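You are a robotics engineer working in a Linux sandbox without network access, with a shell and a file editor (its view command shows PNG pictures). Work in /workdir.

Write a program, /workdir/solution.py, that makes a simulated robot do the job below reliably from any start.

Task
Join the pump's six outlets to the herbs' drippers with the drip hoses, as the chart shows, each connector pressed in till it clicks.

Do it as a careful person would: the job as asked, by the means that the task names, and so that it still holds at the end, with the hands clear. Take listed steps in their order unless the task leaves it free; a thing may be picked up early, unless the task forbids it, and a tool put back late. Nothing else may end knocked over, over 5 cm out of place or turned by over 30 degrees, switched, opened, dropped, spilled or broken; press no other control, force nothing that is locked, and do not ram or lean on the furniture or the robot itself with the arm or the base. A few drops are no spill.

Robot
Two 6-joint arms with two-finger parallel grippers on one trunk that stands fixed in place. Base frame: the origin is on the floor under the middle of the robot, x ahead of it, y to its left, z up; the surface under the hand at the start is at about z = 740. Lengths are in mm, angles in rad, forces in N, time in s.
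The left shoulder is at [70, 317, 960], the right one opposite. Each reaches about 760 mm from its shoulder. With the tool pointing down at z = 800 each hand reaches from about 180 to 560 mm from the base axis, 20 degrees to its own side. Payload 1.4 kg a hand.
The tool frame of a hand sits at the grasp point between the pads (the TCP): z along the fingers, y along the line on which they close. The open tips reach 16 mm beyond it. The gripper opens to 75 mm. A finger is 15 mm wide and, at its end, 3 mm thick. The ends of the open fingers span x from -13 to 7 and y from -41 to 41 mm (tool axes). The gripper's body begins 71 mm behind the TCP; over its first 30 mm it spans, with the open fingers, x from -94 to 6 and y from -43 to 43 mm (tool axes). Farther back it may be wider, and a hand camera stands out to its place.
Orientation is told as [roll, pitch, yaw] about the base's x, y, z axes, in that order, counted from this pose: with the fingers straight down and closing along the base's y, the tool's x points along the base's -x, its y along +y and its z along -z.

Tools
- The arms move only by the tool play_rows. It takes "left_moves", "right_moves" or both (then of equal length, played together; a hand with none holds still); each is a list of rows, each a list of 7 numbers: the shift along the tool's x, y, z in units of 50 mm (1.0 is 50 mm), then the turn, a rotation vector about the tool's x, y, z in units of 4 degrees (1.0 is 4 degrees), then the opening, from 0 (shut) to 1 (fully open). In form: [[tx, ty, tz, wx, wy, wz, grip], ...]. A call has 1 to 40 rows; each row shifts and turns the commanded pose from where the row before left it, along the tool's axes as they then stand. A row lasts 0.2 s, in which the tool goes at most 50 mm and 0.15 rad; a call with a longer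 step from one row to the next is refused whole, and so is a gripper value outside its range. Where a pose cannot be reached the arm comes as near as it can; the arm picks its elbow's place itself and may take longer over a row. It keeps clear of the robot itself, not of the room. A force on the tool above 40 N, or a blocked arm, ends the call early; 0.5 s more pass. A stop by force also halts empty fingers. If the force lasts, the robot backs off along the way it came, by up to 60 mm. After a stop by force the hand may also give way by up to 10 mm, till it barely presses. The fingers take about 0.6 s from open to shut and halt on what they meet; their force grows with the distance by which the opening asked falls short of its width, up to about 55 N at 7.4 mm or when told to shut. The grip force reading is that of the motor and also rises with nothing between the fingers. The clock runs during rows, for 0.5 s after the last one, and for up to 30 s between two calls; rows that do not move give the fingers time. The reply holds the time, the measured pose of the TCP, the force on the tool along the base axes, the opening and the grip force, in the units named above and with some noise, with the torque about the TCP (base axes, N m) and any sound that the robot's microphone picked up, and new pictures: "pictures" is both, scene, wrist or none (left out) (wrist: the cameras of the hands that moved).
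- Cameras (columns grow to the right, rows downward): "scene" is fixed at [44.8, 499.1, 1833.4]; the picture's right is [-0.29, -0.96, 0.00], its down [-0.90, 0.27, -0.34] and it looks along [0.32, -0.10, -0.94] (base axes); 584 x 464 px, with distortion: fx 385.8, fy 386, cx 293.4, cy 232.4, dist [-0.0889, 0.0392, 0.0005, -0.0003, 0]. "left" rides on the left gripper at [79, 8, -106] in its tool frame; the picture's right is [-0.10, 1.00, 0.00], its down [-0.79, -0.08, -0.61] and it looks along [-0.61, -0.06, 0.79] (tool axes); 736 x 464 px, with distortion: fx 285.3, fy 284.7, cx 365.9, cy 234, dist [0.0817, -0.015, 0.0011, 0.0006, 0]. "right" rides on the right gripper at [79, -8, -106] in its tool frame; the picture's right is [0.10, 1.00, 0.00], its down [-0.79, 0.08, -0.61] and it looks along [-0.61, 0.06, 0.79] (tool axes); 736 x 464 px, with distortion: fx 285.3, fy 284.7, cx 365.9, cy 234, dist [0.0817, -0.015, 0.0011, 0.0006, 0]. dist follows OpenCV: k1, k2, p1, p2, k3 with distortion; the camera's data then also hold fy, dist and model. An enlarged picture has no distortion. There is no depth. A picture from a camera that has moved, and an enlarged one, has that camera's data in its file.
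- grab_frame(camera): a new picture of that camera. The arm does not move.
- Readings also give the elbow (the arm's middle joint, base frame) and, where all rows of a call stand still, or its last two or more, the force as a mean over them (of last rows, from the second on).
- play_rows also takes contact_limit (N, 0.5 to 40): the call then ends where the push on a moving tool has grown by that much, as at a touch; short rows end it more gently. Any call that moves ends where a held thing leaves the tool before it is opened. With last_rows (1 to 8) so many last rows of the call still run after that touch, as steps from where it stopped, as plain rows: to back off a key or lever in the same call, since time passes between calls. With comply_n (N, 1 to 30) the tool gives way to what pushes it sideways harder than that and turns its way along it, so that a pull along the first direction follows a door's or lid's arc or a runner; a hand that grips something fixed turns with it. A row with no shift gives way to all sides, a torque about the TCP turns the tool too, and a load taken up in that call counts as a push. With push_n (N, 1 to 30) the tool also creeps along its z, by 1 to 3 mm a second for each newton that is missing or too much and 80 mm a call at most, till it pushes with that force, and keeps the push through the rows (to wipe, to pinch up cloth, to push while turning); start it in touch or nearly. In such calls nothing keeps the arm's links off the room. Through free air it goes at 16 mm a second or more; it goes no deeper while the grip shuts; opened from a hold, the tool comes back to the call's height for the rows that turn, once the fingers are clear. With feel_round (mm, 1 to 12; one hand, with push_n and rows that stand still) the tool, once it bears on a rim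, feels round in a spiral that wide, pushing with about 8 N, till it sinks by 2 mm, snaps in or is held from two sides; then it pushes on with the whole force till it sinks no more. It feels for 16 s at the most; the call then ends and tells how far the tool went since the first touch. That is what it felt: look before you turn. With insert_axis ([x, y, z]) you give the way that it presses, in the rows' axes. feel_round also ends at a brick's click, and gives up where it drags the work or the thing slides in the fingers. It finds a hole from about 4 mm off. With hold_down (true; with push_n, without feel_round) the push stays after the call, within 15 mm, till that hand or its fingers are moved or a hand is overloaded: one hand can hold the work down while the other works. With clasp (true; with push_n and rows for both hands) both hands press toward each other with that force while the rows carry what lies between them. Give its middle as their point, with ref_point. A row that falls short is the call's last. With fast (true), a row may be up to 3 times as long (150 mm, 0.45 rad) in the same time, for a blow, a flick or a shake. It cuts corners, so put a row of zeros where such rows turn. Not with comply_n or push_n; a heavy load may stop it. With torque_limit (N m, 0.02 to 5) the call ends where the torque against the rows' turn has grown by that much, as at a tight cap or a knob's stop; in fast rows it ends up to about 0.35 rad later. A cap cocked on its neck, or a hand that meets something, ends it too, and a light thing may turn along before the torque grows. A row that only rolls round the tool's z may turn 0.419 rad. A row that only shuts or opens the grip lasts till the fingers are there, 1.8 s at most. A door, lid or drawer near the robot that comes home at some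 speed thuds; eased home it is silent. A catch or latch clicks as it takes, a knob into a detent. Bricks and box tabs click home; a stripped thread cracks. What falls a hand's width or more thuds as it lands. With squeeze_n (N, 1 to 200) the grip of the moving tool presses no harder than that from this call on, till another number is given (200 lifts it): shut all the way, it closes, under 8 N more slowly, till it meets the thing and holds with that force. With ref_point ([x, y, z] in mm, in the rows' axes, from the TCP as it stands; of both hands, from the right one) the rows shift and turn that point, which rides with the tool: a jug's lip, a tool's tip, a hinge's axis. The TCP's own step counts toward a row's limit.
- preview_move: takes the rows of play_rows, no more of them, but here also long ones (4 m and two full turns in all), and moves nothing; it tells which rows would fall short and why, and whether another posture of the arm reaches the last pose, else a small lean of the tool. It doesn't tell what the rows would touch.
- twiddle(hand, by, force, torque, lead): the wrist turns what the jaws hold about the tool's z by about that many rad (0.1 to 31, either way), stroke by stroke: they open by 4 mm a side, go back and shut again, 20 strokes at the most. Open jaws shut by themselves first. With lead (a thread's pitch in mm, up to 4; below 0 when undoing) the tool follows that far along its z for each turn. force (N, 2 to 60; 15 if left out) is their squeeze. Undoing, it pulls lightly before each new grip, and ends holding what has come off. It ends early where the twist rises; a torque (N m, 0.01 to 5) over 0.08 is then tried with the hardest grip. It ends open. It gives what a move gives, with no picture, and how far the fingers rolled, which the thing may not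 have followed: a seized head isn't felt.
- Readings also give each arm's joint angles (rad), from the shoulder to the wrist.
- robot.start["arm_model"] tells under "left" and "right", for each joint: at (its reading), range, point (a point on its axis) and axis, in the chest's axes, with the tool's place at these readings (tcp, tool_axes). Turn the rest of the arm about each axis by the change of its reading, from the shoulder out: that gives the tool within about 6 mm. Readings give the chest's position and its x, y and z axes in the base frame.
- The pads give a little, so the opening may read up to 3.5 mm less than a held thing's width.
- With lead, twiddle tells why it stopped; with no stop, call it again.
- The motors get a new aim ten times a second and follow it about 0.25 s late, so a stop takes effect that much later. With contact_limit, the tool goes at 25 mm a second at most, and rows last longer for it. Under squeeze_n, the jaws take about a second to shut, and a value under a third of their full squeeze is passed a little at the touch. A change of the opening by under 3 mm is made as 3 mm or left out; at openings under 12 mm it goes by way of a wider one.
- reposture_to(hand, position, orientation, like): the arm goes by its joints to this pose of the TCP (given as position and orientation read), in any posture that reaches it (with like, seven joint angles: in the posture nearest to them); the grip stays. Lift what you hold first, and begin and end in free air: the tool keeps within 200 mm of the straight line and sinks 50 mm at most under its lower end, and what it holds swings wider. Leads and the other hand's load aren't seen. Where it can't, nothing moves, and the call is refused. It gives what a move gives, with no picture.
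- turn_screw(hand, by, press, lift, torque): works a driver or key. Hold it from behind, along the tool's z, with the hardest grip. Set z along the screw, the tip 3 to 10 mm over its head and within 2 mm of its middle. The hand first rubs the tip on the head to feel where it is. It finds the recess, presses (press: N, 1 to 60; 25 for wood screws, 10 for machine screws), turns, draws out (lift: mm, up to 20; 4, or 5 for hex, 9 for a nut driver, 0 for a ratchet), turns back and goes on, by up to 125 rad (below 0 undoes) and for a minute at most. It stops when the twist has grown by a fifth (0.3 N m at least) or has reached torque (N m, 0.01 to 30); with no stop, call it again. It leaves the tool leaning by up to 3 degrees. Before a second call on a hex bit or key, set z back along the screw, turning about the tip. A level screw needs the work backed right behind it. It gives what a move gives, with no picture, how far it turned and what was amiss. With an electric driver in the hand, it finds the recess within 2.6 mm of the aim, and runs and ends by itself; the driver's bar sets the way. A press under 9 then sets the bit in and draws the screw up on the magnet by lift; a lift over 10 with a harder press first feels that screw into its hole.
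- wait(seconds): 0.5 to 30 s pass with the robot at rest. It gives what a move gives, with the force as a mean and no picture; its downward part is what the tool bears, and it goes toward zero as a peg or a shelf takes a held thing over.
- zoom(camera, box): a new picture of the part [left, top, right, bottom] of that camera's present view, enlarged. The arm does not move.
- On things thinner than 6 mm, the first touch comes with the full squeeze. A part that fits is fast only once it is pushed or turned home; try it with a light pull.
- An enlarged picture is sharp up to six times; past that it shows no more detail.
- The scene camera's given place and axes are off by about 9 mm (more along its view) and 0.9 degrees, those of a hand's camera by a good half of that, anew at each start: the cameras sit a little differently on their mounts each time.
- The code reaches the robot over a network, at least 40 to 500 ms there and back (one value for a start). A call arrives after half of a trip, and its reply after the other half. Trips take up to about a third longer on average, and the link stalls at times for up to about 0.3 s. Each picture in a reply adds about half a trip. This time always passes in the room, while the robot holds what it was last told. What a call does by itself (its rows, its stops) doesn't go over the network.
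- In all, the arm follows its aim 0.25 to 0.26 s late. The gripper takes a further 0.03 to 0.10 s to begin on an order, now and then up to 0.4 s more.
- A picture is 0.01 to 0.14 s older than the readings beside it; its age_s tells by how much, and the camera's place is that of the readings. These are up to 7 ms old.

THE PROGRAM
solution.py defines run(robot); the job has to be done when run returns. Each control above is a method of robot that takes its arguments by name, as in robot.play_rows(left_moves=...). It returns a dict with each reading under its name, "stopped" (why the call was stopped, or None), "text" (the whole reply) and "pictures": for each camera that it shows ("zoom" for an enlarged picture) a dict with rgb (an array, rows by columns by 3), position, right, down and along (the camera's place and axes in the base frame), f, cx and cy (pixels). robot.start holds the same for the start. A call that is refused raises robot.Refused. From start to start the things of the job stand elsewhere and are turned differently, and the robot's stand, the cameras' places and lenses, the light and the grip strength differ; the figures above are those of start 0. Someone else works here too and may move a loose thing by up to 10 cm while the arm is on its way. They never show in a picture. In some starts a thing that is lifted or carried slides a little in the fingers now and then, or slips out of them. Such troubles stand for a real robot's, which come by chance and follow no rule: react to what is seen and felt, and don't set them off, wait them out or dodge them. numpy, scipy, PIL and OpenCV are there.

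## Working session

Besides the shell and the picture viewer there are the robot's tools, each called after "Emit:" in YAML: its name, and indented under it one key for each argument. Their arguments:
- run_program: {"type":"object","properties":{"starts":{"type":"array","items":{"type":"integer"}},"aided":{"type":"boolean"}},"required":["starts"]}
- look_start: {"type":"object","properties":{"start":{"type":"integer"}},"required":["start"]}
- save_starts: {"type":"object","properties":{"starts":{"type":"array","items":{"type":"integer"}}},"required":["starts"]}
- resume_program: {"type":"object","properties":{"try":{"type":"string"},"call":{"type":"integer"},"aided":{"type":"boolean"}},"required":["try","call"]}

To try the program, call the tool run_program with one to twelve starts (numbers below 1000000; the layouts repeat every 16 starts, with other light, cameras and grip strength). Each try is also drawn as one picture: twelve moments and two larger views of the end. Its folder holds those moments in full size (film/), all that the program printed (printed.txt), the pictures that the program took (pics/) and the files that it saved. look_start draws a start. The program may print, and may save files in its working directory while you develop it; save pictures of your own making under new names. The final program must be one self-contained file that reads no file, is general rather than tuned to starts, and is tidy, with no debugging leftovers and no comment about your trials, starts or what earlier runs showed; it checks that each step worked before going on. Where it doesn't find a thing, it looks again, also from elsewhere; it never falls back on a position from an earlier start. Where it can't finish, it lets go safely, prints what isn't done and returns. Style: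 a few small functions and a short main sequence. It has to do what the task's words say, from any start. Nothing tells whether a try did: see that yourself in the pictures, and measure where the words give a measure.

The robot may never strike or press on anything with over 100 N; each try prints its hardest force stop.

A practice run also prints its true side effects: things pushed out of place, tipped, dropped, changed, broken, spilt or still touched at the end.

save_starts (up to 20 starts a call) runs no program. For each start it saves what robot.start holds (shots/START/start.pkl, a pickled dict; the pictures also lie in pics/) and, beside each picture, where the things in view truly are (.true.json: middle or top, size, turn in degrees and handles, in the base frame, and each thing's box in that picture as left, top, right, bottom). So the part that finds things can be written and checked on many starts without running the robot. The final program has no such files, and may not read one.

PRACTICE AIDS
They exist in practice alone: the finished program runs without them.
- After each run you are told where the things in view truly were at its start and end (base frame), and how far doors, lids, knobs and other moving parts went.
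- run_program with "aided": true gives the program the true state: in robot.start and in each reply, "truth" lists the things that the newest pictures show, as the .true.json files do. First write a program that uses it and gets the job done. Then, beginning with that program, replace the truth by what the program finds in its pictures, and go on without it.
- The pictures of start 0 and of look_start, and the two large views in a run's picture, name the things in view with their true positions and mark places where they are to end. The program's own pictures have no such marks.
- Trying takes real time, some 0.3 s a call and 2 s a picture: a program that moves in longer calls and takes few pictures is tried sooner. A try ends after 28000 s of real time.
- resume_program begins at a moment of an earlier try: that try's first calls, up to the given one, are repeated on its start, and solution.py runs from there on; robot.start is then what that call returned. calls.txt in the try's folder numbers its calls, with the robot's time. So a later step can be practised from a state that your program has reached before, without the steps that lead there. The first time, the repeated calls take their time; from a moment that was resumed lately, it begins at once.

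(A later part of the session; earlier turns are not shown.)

```bash
cd /workdir; wc -l dev/*.py solution.py; ls runs | tail -20
```

```text
   178 dev/arm.py
    80 dev/arm_old.py
    25 dev/ba0.py
   119 dev/con.py
    15 dev/cp.py
    60 dev/dbg.py
    29 dev/e1.py
    28 dev/e10.py
    25 dev/e11.py
    30 dev/e12.py
    14 dev/e13.py
    15 dev/e14.py
    26 dev/e15.py
    15 dev/e16.py
    19 dev/e2.py
    21 dev/e3.py
    20 dev/e4.py
    27 dev/e5.py
    16 dev/e6.py
    16 dev/e7.py
    14 dev/e8.py
    26 dev/e9.py
     7 dev/ed.py
   314 dev/job.py
    30 dev/kin.py
    10 dev/mont.py
     9 dev/off.py
    16 dev/res.py
   315 dev/sk.py
     8 dev/t1.py
    10 dev/t10.py
    10 dev/t11.py
    19 dev/t12.py
    27 dev/t13.py
    19 dev/t14.py
    27 dev/t15.py
     8 dev/t16.py
    19 dev/t17.py
    13 dev/t18.py
    12 dev/t2.py
     9 dev/t3.py
    14 dev/t4.py
    20 dev/t5.py
     7 dev/t6.py
    12 dev/t7.py
     5 dev/t8.py
    12 dev/t9.py
    10 dev/t_ik.py
    13 dev/t_tip.py
   127 dev/tray.py
    32 dev/util.py
    49 dev/vis.py
  1162 solution.py
  3163 total
027_start10
027_start3
027_start6
027_start9
028_start1
028_start10
028_start12
028_start3
028_start6
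028_start9
029_start10
030_start12
031_start0
031_start1
031_start10
031_start12
031_start2
031_start3
031_start4
031_start5
```

```bash
cd /workdir; cat dev/job.py
```

```text
class Planter:
    """The tray with the pump and the pots, and the chart behind it."""

    def __init__(s, left):
        left.g = 75
        for x, y in ((230, 330), (290, 260), (230, 400), (215, 270), (300, 370)):
            if s.locate(left, np.array([x, y, 1010]), -15) and s.locate(left, s.spot(30, (y - 330) / 3, 190), -10) and s.read(left):
                s.mouths, s.plugged, s.clicked, s.bench = {}, {}, set(), s.spot(30, -400, 0)
                s.bench[0] = np.clip(s.bench[0], 330, 370)
                return
        raise Trouble('the pump is not to be seen')

    def locate(s, left, p, tilt):
        left.line(p, ori(0, tilt))
        view = left.look()
        s.p, s.R, agreed = fit_planter(view, *find_pump(view)[1:])
        LOG('pump', s.p, np.degrees(rlog(s.R)), agreed)
        s.origin, s.flat = np.r_[s.p[:2], TABLE], rv(np.radians(heading(s.R[:, 0])) * UP)
        s.colours = dripper_colours(view, s.p, s.R)
        return len(agreed) >= 8

    def read(s, left):
        left.line(s.spot(40, 0, 240), ori(0, -32))
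        s.pairs = read_chart(left.look(), s.p, s.R, s.colours)
        return s.pairs

    def spot(s, back, left, height):
        return s.origin + s.flat @ [back, left, height]

    def local(s, P):
        return (P - s.origin) @ s.flat

    def beside(s, P):
        return abs(s.local(P)[1]) > 205

    def right_of(s, P):
        return s.local(P)[1] < -230

    def near_bench(s):
        return [s.bench + [x, y, 0] for y in range(-50, 60, 20) for x in (30, 0, -30)]

    def room(s, p, R):
        """How far a hand in this pose stays from the pots and the chart."""
        parts = np.array([CAMERA, (-94, 43, -71), (-94, -43, -71), (6, 43, -71), (6, -43, -71), (-44, 45, -166), (-44, -45, -166)])
        back, left, height = s.local(p + parts @ R.T).T
        top = np.interp(back, [-110, -20, 60, 230, 340, 450], [0, 90, 110, 110, 255, 0])
        return np.maximum(np.abs(left) - 205, height - top).min()

    def survey(s, left, socket, wish):
        """Note where the socket's mouth seems to be for a hand that is about to plug it."""
        mouth = s.p + s.R @ SOCKETS[socket]
        yaw = max(wish + np.arange(-50, 51, 5), key=lambda yaw: min(left.camera_room(mouth + 100 * UP, ori(yaw, -SLANT)), 20) - abs(yaw - wish) / 100)
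        R = ori(yaw, -SLANT)
        over = [(np.r_[left.p[:2], TABLE + 240], left.R), (np.r_[mouth[:2], TABLE + 240], R)]
        left.route(*over[:2 * (socket < 7)], (mouth + 38 * UP, R))
        s.p, s.R, agreed = fit_planter(left.look(), s.p, s.R)
        LOG('survey', socket, yaw, s.p + s.R @ SOCKETS[socket] - mouth, np.degrees(rlog(s.R)), agreed)
        s.mouths[socket] = s.p + s.R @ SOCKETS[socket], s.R, yaw


def scan(hand, spot, yaw):
    """Enlarged picture of the table round the spot."""
    hand.g, R = 0, ori(yaw, -15)
    hand.line(max((spot + height * (UP - 0.36 * toward(yaw)) for height in (280, 240, 200)), key=lambda p: min(hand.margin(p, R), 0.03)), R)
    return hand.zoom(spot, 170)


def ease(hand, planter, p, R):
    """Above 0 where the hand can come down into this pose; 0.3 where it does so with room to spare."""
    return min(hand.margin(p, R), hand.margin(p + 70 * UP, R), hand.camera_room(p, R) / 100 - 0.05, planter.room(p, R) / 100 - 0.05, 0.3)


def hoist(hand, planter, goal):
    """Lift a hanging hose off the table, or clear of the planter, on the way to the goal."""
    if planter.right_of(hand.p):
        return hand.rise(330)
    hand.rise(240)
    hand.route(*((hand.base + 350 * toward(a) + 380 * UP, ori(a, -85)) for a in np.linspace(heading(hand.p - hand.base), heading(goal - hand.base), 5)))


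def lay_down(hand, planter, spots):
    """Lay the hose that hangs from the hand on the first of these spots that is within reach."""
    axis = hand.held[1]
    yaws = (-75,) if axis[0] < 0 else (60,) if hand.name == 'left' else (30,)
    p, R = max(((spot + 14 * UP, ori(yaw, tilt)) for spot, yaw, tilt in product(spots, yaws, (-45, -30, -10, 10, 30))),
               key=lambda o: min(ease(hand, planter, *o), 0.15) - abs(o[1][2] @ axis) / 50)
    p = p - UP * min(R[2] @ part for part in (CORNER, hand.held[0] + 11 * axis, hand.held[0] - 32 * axis))
    hoist(hand, planter, p)
    hand.route((above(p + 80 * toward(heading(R @ axis)), 330), R), (p + 100 * UP, R), (p, R), step=25)
    hand.grip(40)
    hand.route((p + 100 * UP, R), (above(p, 300), R))


def withdraw(hand):
    hand.grip(max(hand.g, 26))
    hand.line(hand.p + 40 * UP - 50 * hand.R[:, 2], step=20)


def park(hand):
    azimuth = 45 if hand.name == 'left' else -10
    hand.route((above(hand.p, max(hand.p[2] - TABLE, 280)), hand.R), (above(hand.base + 270 * toward(azimuth), 320), ori(azimuth, -35)))


def lift_any(hand, planter, view, connectors):
    """Pick up the connector that is easiest to take by its middle."""
    def merit(option):
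        face, axis, tilt, sense = option
        return (ease(hand, planter, *waist_pose(*option)) - litter(view, face - 12 * axis, 18, (face, axis)) - abs(tilt + 10) / 1000
                - np.linalg.norm(face - hand.base) / 2000 + (0.05 if hand.name == 'left' else -0.05) * sense + chance(0.03))
    pick_waist(hand, *max(((*c, tilt, sense) for c in connectors for tilt in (-45, -30, -10, 10, 25) for sense in (1, -1)), key=merit))


def curls_left(face, axis, connectors):
    """Whether the nearest other connector lies to the left of this one's hose."""
    others = sorted((c[0] - face for c in connectors), key=np.linalg.norm)[1:]
    return bool(others) and np.cross(others[0], axis)[2] > 0


def fetch(right, left, planter, shuffle):
    """Get one end of a loose hose into the right hand, or move a hose so that this can be done next."""
    park(left)
    for hand, spot, yaw in ((right, planter.bench + [20, 0, 0], 10), (right, planter.bench + [160, 0, 0], 10), (left, planter.spot(110, 430, 0), 50)):
        if hand is left:
            park(right)
        view = scan(hand, spot, yaw)
        connectors = [c for c in find_lying(view) if planter.beside(c[0])]
        for c in connectors: LOG('lying', c, litter(view, c[0] + 16 * c[1], 13, c)); DRAW(view, *c)
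        if connectors:
            break
    else:
        raise Trouble('no loose hose is to be seen')
    if hand is left:
        lift_any(left, planter, view, connectors)
        return lay_down(left, planter, planter.near_bench())
    in_the_way = [c for c in connectors if c[0][0] < planter.bench[0] + 70]
    if len(in_the_way) > 2:
        spots = sorted((planter.bench + [x, y, 0] for x in (150, 190) for y in range(-120, 81, 20)), key=lambda P: litter(view, P, 45))
        lift_any(right, planter, view, in_the_way)
        return lay_down(right, planter, spots)
    def merit(option):
        face, axis, tilt = option
        return ease(right, planter, *pin_pose(*option)) - 10 * litter(view, face + 16 * axis, 13, (face, axis)) - (tilt + 32) / 100 + chance(0.05)
    best = max(((*c, tilt) for c in in_the_way or connectors for tilt in (-32, -24)), key=merit)
    LOG('best', best, merit(best))
    if merit(best) > 0.1 and not shuffle:
        right.curl = curls_left(*best[:2], connectors)
        return pick_pin(right, *best)
    lift_any(right, planter, view, in_the_way or connectors)
    lay_down(right, planter, planter.near_bench())


def meeting(right, left, end):
    """Pose in which the right hand holds out a connector whose hose leads to the given place."""
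    face, axis = right.held
    def pose(yaw, slope, distance):
        R = ori(yaw, slope - np.degrees(np.arctan2(axis[0], axis[2])))
        return np.r_[end[:2], TABLE + 190] - distance * toward(yaw) - R @ face, R
    def merit(option):
        p, R = pose(*option)
        q, S = rear_pose(p + R @ face, R @ axis, R[:, 1])
        return min(right.margin(p, R), right.camera_room(p, R) / 100, left.margin(q, S), left.margin(q - 70 * S @ [-0.3, 0, 1], S) + 0.05, 0.18) - abs(option[2] - 170) / 1000 - abs(option[1] - 40) / 500
    best = max(product(range(50, 111, 5), (30, 40, 50), range(110, 211, 20)), key=merit)
    LOG('meeting', best, merit(best))
    return pose(*best)


def pass_first_end(right, left, planter):
    p, R = meeting(right, left, planter.bench + [70, 150, 0])
    right.rise(140)
    hoist(right, planter, p)
    right.route((p + [0, -130, 120], ori(50, -50)), (p + [0, -80, 50], ori(55, -65)), (p, R))
    hand_over(right, left)


def landing(right, left, planter, view):
    """Poses in which the left hand lets the hose's free end down on a clear part of the table and drags it flat."""
    def drags(spot, yaw):
        return [(above(spot + drag * toward(yaw), height), ori(yaw, 35)) for drag, height in ((45, 120), (120, 105), (145, 115), (170, 125))]
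    def merit(option):
        spot, yaw = option
        end = spot + [20, 20, 7]
        room = min(min(left.margin(*pose), planter.room(*pose) / 100 - 0.2) for pose in drags(spot, yaw))
        return (3 * min(room, ease(right, planter, *pin_pose(end, -toward(yaw), -32)) - 0.2, planter.local(end)[0] / 100 + 0.4, 0.1)
                - litter(view, end, 60) - abs(yaw - 45) / 800 + chance(0.02))
    spot, yaw = max(((planter.bench + [x, y, 0], yaw) for x in range(-75, 50, 15) for y in range(-90, 100, 20) for yaw in (35, 45, 55, 65)), key=merit)
    LOG('landing', (spot, yaw), merit((spot, yaw)), right.curl)
    if right.curl:
        return [(above(spot, 300), ori(0, -30)), (above(spot, 195), ori(yaw, 35))] + drags(spot, yaw)
    return [(above(spot + [0, 50, 0], height), ori(-50, -SLANT)) for height in (280, 160)] + drags(spot, yaw)


def take_second_end(right, left, planter):
    """The left hand lets the other end down on the table, and the right hand picks it up."""
    right.g, middle = 0, planter.bench + [0, -45, 0]
    right.line(above(middle - 175 * toward(68), 230), ori(68, -35))
    before = right.zoom(middle, 130)
    poses = landing(right, left, planter, before)
    hoist(left, planter, poses[0][0])
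    left.route(*poses[:3], step=15)
    for pose in poses[3:]:
        left.line(*pose, step=15)
        view = right.zoom(middle, 130)
        connectors = find_lying(view)
        for c in connectors: LOG('seen', c, change(before, view, *c), litter(view, c[0] + 16 * c[1], 13, c)); DRAW(view, *c)
        new = [c for c in connectors if change(before, view, *c) > 0.5]
        if len(new) != 1:
            continue
        face, axis = new[0]
        alone = sum(np.linalg.norm(c[0] - face) < 40 for c in connectors) == 1 and (face - left.p)[:2] @ axis[:2] > 65
        if alone and litter(view, face + 16 * axis, 13, new[0]) < 0.03 and ease(right, planter, *pin_pose(face, axis, -32)) > 0:
            pick_pin(right, face, axis, -32)
            left.line(above(face + [10, 100, 0], 240), ori(-60, -SLANT))
            return together({left: (left.p + [0, 70, 0], left.R), right: (above(right.p, 190), right.R)})
    right.curl = not right.curl
    raise Trouble('the second end does not lie free')


def plug_in(left, planter, socket):
    push = find_hole(left, *planter.mouths[socket])
    planter.plugged[socket] = left.to_base(*left.held)[0] - 3 * UP, -push.up, left.R[:, 1]
    try:
        if seat(left, push):
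            planter.clicked.add(socket)
        else: LOG('NOCLICK', socket)
    finally:
        left.grip(22)
    left.line(left.p + 50 * UP, step=15); left.zoom(planter.mouths[socket][0] + 15 * UP, 60)
    left.rise(270)


def plug_first_end(right, left, planter, socket):
    mouth, _, yaw = planter.mouths[socket]
    together({left: (above(mouth, 220), ori(yaw, -SLANT)), right: meeting(right, left, mouth)}); SCN(left.robot)
    plug_in(left, planter, socket)


def plug_second_end(right, left, planter, socket):
    mouth, _, yaw = planter.mouths[socket]
    park(right)
    left.route((left.p + 50 * UP, ori(heading(-left.R[:, 0]), -10)), (above(mouth, 240), ori(yaw, -SLANT))); SCN(left.robot)
    plug_in(left, planter, socket)


def unplug(left, planter, socket):
    face, axis, side = planter.plugged[socket]
    p, R = rear_pose(face, axis, side)
    left.line(above(p - 100 * R[:, 2], 270), R)
    take_rear(left, face, axis, side)
    del planter.plugged[socket]
    left.line(left.p + 30 * UP, step=5)


def recover(right, left, planter, tethered, afresh):
    """Move the empty hands clear; to start the hose afresh, let go of it too."""
    for hand in (right, left):
        if not hand.held or afresh and (tethered or hand is right and left.held):
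            withdraw(hand)
            park(hand)
    for hand in (right, left):
        if hand.held and (afresh or hand.part == 'waist'):
            lay_down(hand, planter, planter.near_bench())


def advance(right, left, planter, outlet, dripper, failures):
    """Take the next step toward joining the outlet and the dripper."""
    if dripper not in planter.plugged:
        if left.held and right.held:
            plug_first_end(right, left, planter, dripper)
        elif left.held:
            take_second_end(right, left, planter)
        elif right.held:
            pass_first_end(right, left, planter)
        else:
            fetch(right, left, planter, shuffle=failures % 2)
    elif left.held:
        plug_second_end(right, left, planter, outlet)
    elif right.held:
        hand_over(right, left)
    else:
        unplug(left, planter, dripper)


def join(right, left, planter, outlet, dripper):
    failures = 0
    for _ in range(STEPS):
        try:
            if failures:
                recover(right, left, planter, dripper in planter.plugged, afresh=failures % 3 == 0)
            advance(right, left, planter, outlet, dripper, failures)
            failures = 0
        except Trouble as trouble:
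            LOG('TROUBLE', trouble, WHERE()); SCN(left.robot)
            failures += 1
        if outlet in planter.plugged:
            park(left); SCN(left.robot); LOG('JOINED', outlet, dripper)
            return
    raise Trouble('too many steps')


def run(robot):
    left, right = Arm(robot, 'left'), Arm(robot, 'right')
    calibrate(right, [(np.array([300 - 12 * k, -80 - 25 * k, 930]), ori(10 + 15 * k, 0)) for k in range(5)])
    calibrate(left, [(np.array([300 - 12 * k, 560 + 15 * k, 930]), ori(35 + 15 * k, 0)) for k in range(5)])
    planter = Planter(left)
    for outlet, dripper in planter.pairs:
        planter.survey(left, outlet, np.clip(heading(planter.flat @ (SOCKETS[dripper] - SOCKETS[outlet])), -50, 50))
    for outlet, dripper in planter.pairs:
        planter.survey(left, dripper, -20)
    STATE(left, right, planter)
    for pair in planter.pairs:
        join(right, left, planter, *pair)
STEPS = 15
```

```bash
cd /workdir; cat dev/sk.py
```

```text
CORNER = np.array([7.0, 0, 16])
SLANT = 18
GIVE = 1e-6 * np.array([3.6, 3.6, 4.2, 50, 50, 50])


def calibrate(hand, poses):
    """Find the camera's true place on the hand from the fingertips, and its colour cast from the table."""
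    hand.g, rgb = 60, 0
    for k, pose in enumerate(poses):
        hand.line(*pose)
        view = hand.zoom(hand.pm + hand.Rm @ CORNER, 29)
        rgb = np.maximum(rgb, view.rgb)
        a, b = find_fingertips(view, hand.pm, hand.Rm, rgb)
        scale = (hand.width + 3.3) / (b[1] - a[1])
        if k and abs(a[0] - b[0]) < 1.2 and abs(scale - 1) < 0.12 and max(abs(a[3] - 3.6), abs(b[3] - 3.6)) < 1:
            hand.offset = CORNER - scale * ((a + b)[:3] / 2 - hand.lens.pos) - hand.lens.pos
            red, green = view.rgb[..., 0], view.rgb[..., 1]
            hand.tint = np.clip((np.median((red - green)[red > 90]) + 25) / 55, 0.75, 1.2)
            return
    raise Trouble('the fingertips are not to be seen')


def lying(face, axis):
    return [(face[2] - TABLE - 7) / 10, axis[2] / 0.04]


def near(face, axis, mm, rad):
    return lambda f, a: np.r_[(f - face) / mm, (a - axis) / rad]


def find_lying(view):
    """Connectors that lie on the table, as (front face, axis)."""
    found = []
    count, label = cv2.connectedComponents(np.uint8(view.orange > 0.72))
    for k in np.nonzero(np.bincount(label.ravel())[1:] > 40)[0] + 1:
        rays = view.rays(np.argwhere(label == k)[:, ::-1])
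        if rays[:, 2].max() > -0.3:
            continue
        P = view.pos + rays * (TABLE + 7 - view.pos[2]) / rays[:, 2:]
        mid = P.mean(0)
        spread, axes = np.linalg.eigh(np.cov(P.T))
        if 6 ** 2 < spread[2] < 22 ** 2 and 2.5 ** 2 < spread[1] < 11 ** 2:
            face, axis, score = max((fit_connector(view, mid + 11 * a, a, lying) for a in (axes[:, 2], -axes[:, 2])), key=lambda f: f[2])
            if score > 0.7:
                found.append((face, axis))
    return found


def litter(view, P, radius, own=None):
    """The share of the table round P that is hidden or covered, other than by the given connector."""
    red = view.rgb[..., 0]
    covered = np.float32((red < 0.36 * np.percentile(red[::8, ::8], 75)) | (view.orange > 0.8))
    if own:
        covered *= 1 - cv2.dilate(silhouette(view, *own), np.ones((int(4 * view.scale(P)) | 1,) * 2))
    span = np.linspace(-radius, radius, 41)
    return view.sample(plane(P - 4 * UP, *np.eye(3)[:2], span, span), covered, 1)[np.hypot(*np.meshgrid(span, span)) < radius].mean()


def change(before, view, face, axis):
    """How much the orange patch of this connector differs between two pictures from one place."""
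    mask = silhouette(view, face, axis)
    around = cv2.dilate(mask, np.ones((int(16 * view.scale(face)) | 1,) * 2))
    return np.sum(around * (np.abs(before.orange - view.orange) > 0.35)) / mask.sum()


def track(hand, face, axis, reach, rad=0.1):
    """Look closely at the connector that is expected here and return its pose."""
    view = hand.zoom(face - 11 * axis, 20 + reach)
    for guess in align(view, face, axis, reach):
        f, a, score = fit_connector(view, guess, axis, near(face, axis, reach / 2, rad))
        LOG('fit', f, a, 'moved', f - face, round(score, 2)); DRAW(view, f, a, getattr(view, 'dbg', None))
        if score > 0.4:
            return f, a
    raise Trouble('a connector is not where it was')


def heading(v):
    return np.degrees(np.arctan2(v[1], v[0]))


def toward(yaw):
    return rv(np.radians(yaw) * UP)[:, 0]


def pin_pose(face, axis, tilt, gap=7):
    """Pose in which the fingers stand on the table beside the pin, gap mm before the body."""
    R, t = ori(heading(-axis), tilt), np.radians(tilt)
    ahead = 12.5 * np.cos(t) + (13 + 12.5 * np.sin(t)) * np.tan(np.radians(39) + t) + gap
    return face + ahead * toward(heading(axis)) - 6.3 * UP - R @ CORNER, R


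def waist_pose(face, axis, tilt, sense):
    """Pose in which the fingers stand beside the middle of a lying connector."""
    R = ori(heading(sense * axis), tilt)
    return face - 12 * axis - 5 * UP - R @ [1.5, 0, 14], R


def rear_pose(face, axis, side):
    """Pose in which the fingers hold the body from behind."""
    y = unit(side - axis * (axis @ side))
    z = rv(-np.radians(SLANT) * y) @ axis
    R = np.c_[np.cross(y, z), y, z]
    return face - 8.5 * axis - R @ [1.5, 0, 16], R


def reach_down(hand, face, axis, grasp):
    """Bring the open fingers down round a lying connector, looking again on the way."""
    for height, reach in ((70, 35), (18, 10)):
        p, R = grasp(face, axis)
        hand.line(p + height * UP, R)
        face, axis = track(hand, face, axis, reach, 0.2)
    return face, axis


def touch_down(hand, p, R, beyond):
    """Lower the fingertips till they meet the table, at most so far beyond this pose; gives the hand's height."""
    hand.settle(p + 5 * UP, R, step=6, within=2.5)
    rest = np.clip(hand.force[2], -2, 1)
    while hand.force[2] < rest + 4.5 and hand.p[2] > p[2] - beyond:
        hand.line(hand.p - 2.6 * UP)
    return hand.pm[2]


def pick_pin(hand, face, axis, tilt):
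    """Pick up a lying connector by its pin."""
    def skim(gap, height=2):
        p, R = pin_pose(face, axis, tilt, gap)
        return np.r_[p[:2], floor + height], R
    hand.g = 26
    face, axis = reach_down(hand, face, axis, lambda f, a: pin_pose(f, a, tilt))
    if axis[2] < -0.35:
        raise Trouble('a connector does not lie flat')
    hand.g = 20
    floor = touch_down(hand, *pin_pose(face, axis, tilt), 9)
    hand.line(*skim(7), step=2)
    face, axis = track(hand, face, axis, 5)
    for gap in (7, 11):
        hand.settle(*skim(gap), step=2, within=2)
        hand.grip(9)
        if hand.width < 10.5:
            break
        hand.grip(16)
    hand.route(skim(gap - 8), skim(gap - 8, -1), step=1.5)
    hand.clasp(face, axis, 'pin')
    hand.line(hand.p + 40 * UP, step=15)


def pick_waist(hand, face, axis, tilt, sense):
    hand.g = 28
    face, axis = reach_down(hand, face, axis, lambda f, a: waist_pose(f, a, tilt, sense))
    touch_down(hand, *waist_pose(face, axis, tilt, sense), 0)
    hand.clasp(face, axis, 'waist')
    hand.line(hand.p + 40 * UP, step=15)


def take_rear(hand, face, axis, side):
    """Take the body of a connector from behind, looking again on the way."""
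    hand.g = 36
    for back, reach in ((70, 50), (30, 12), (0, 5), (0, 5)):
        p, R = rear_pose(face, axis, side)
        hand.settle(p - back * R @ [-0.3, 0, 1], R, step=35 if back > 40 else 10, within=1.5 + back)
        face, axis = track(hand, face, axis, reach)
    hand.clasp(face, axis, 'rear')


def hand_over(right, left):
    """The left hand takes the connector that the right one holds out by its pin."""
    face, axis = right.to_base(*right.held)
    take_rear(left, face, axis, right.Rm[:, 1])
    right.grip(22)
    away = right.p + 25 * axis - 15 * right.R[:, 2]
    right.route((away, right.R), (away - 50 * right.R[:, 2], right.R), step=20)


def upright(hand, up, yaw):
    """Orientation in which the held connector points straight down."""
    axis = hand.held[1]
    R = ori(yaw, -np.degrees(np.arctan2(axis[0], axis[2])))
    return rv(np.cross(R @ axis, -up)) @ R


def pin_tip(hand):
    return hand.held[0] + 11 * hand.held[1]


def pin_offset(hand, mouth):
    return hand.pm + hand.Rm @ pin_tip(hand) - mouth


def look_at_pin(hand, mouth):
    face, axis = hand.to_base(*hand.held)
    return hand.zoom((face - 10 * axis + mouth) / 2, 13 + 0.4 * np.linalg.norm(face - 10 * axis - mouth))


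def pin_shows(hand, view):
    """Whether the end of the held connector's pin is in sight, as orange as its body."""
    face, axis = hand.to_base(*hand.held)
    across = unit(np.cross(view.pos - face, axis))
    pin, body = (plane(face + radius * np.cross(axis, across), axis, across, along, (-0.7, 0, 0.7)) for radius, along in ((2.2, (7, 7.5, 8)), (7, (-8, -6, -4))))
    a, b = (view.sample(part).mean((0, 1)) + 3 for part in (pin, body))
    return view.sample(pin, view.orange).mean() > 0.65 and np.linalg.norm(a / a.sum() - b / b.sum()) < 0.145


def refit(hand, view, slides=(0,)):
    """Note how the connector sits in the fingers; gives what it hides in the picture."""
    face, axis = hand.to_base(*hand.held)
    face, axis, score = max((fit_connector(view, face + d * axis, axis, near(face + d * axis, axis, 2, 0.02), True) for d in slides), key=lambda fit: fit[2])
    LOG('held', hand.to_tool(face, axis), score); DRAW(view, face, axis)
    if score > 0.25:
        hand.held = hand.to_tool(face, axis)
    return cv2.dilate(silhouette(view, *hand.to_base(*hand.held)), np.ones((7, 7)))


def hover(hand, mouth, R, yaw):
    """Bring the pin over the socket; gives the mouth's place and how the socket looks."""
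    up = R[:, 2]
    for height, sweep, enough in ((22, 0, 1), (7, 0, 0.72), (7, 15, 0.62), (7, 24, 0.5)):
        turn = upright(hand, up, yaw)
        p = mouth - turn @ pin_tip(hand)
        if sweep:
            hand.route(*((p + 3 * up + min(sweep, a / 15) * R @ toward(yaw + 90 + a), turn) for a in range(0, 631, 30)), step=8)
        hand.line(p + height * up, turn, step=height)
        view = look_at_pin(hand, mouth)
        hidden = refit(hand, view, (0, -4, 4, 8))
        found, score = find_socket(view, mouth, R, 6, hidden)
        LOG('socket', mouth, found - mouth, score); RING(view, found, up)
        if score > min(enough, 0.68):
            mouth = found
        if score > enough:
            return mouth, top_patch(view, mouth, R, 50, 0.2, hidden)
    raise Trouble('a socket is not to be seen')


def centre(hand, mouth, up):
    hand.line(mouth + 1.5 * up - hand.R @ pin_tip(hand), step=2)
    for _ in range(6):
        off = pin_offset(hand, mouth)
        miss = off - up * (up @ off)
        if np.linalg.norm(miss) < 0.5:
            break
        hand.line(hand.p - 0.35 * miss + up * np.clip(1.2 - up @ off, -0.3, 0.6))
    LOG('poke from', pin_offset(hand, mouth), hand.force)
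    return miss


class Push:
    """A push on the held connector that keeps its pin on a straight line although the joints give."""

    def __init__(s, hand, up):
        s.hand, s.up, s.q = hand, up, hand.ik(hand.p, hand.R)
        s.stroke, s.load = 0, 0
        s.give = GIVE * [(s.height(s.q + dq) - s.height(s.q)) / 1e-4 for dq in 1e-4 * np.eye(6)]

    def height(s, q):
        p, R = s.hand.fk(q)
        return s.up @ (p + R @ pin_tip(s.hand))

    def sag(s, load):
        return s.height(s.q) - s.height(s.q - load * s.give)

    def go(s, stroke, load):
        p, R = s.hand.fk(s.q - load * s.give)
        s.hand.line(p + s.up * (s.sag(load) - stroke), R, step=3)
        s.stroke, s.load = stroke, max(0, s.hand.force @ s.up - 1)

    def clicks(s, limit):
        """Push on up to this load; tells whether the click was heard."""
        for _ in range(16):
            if 'snap' not in s.hand.heard and s.load < limit:
                s.go(s.stroke + (2.5 if s.load < 20 else 1.5), s.load + np.clip(s.load - 3, -s.load, 2))
        LOG('poke to', limit, round(s.stroke, 1), s.hand.force, s.hand.heard)
        return 'snap' in s.hand.heard

    def relax(s):
        for _ in range(5):
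            if s.load > 3:
                s.go(s.stroke - max(2, 0.7 * s.sag(s.load)), 0)
        LOG('poke rest', round(s.stroke, 1), s.hand.force)


def seat(hand, push):
    """Press a pin that is in its hole till it clicks; a new grip lets the connector right itself. Tells whether it clicked."""
    up = push.up
    for limit in (18, 20, 23, 26, 29):
        clicked = push.clicks(limit)
        push.relax()
        if clicked:
            return True
        face = hand.to_base(*hand.held)[0] - 0.5 * up
        hand.grip(21)
        hand.settle(*rear_pose(face, -up, hand.R[:, 1]), step=2, within=1.5)
        hand.clasp(face, -up, 'rear')
        push = Push(hand, up)
    return 'snap' in hand.heard


def find_hole(hand, mouth, R, yaw):
    """Set the held connector's pin into the socket; gives the push that is under way."""
    up, hand.heard = R[:, 2], ''
    mouth, looks = hover(hand, mouth, R, yaw)
    for _ in range(8):
        start = centre(hand, mouth, up)
        push = Push(hand, up)
        if push.clicks(8) or not pin_shows(hand, view := look_at_pin(hand, mouth)):
            return push
        hidden = refit(hand, view)
        off = pin_offset(hand, mouth)
        place, score = summit(correlate(*top_patch(view, mouth + off, R, 85, 0.2, hidden), *looks))
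        LOG('poke missed', start, off, 0.2 * place, score); RING(view, mouth + off + 0.2 * R @ place, up)
        if score > 0.5:
            mouth = mouth + 0.75 * (start + 0.2 * R @ place) + up * (up @ off + min(push.load, 10) / 4)
        push.go(-3, 0)
    raise Trouble('a pin did not find its hole')
```

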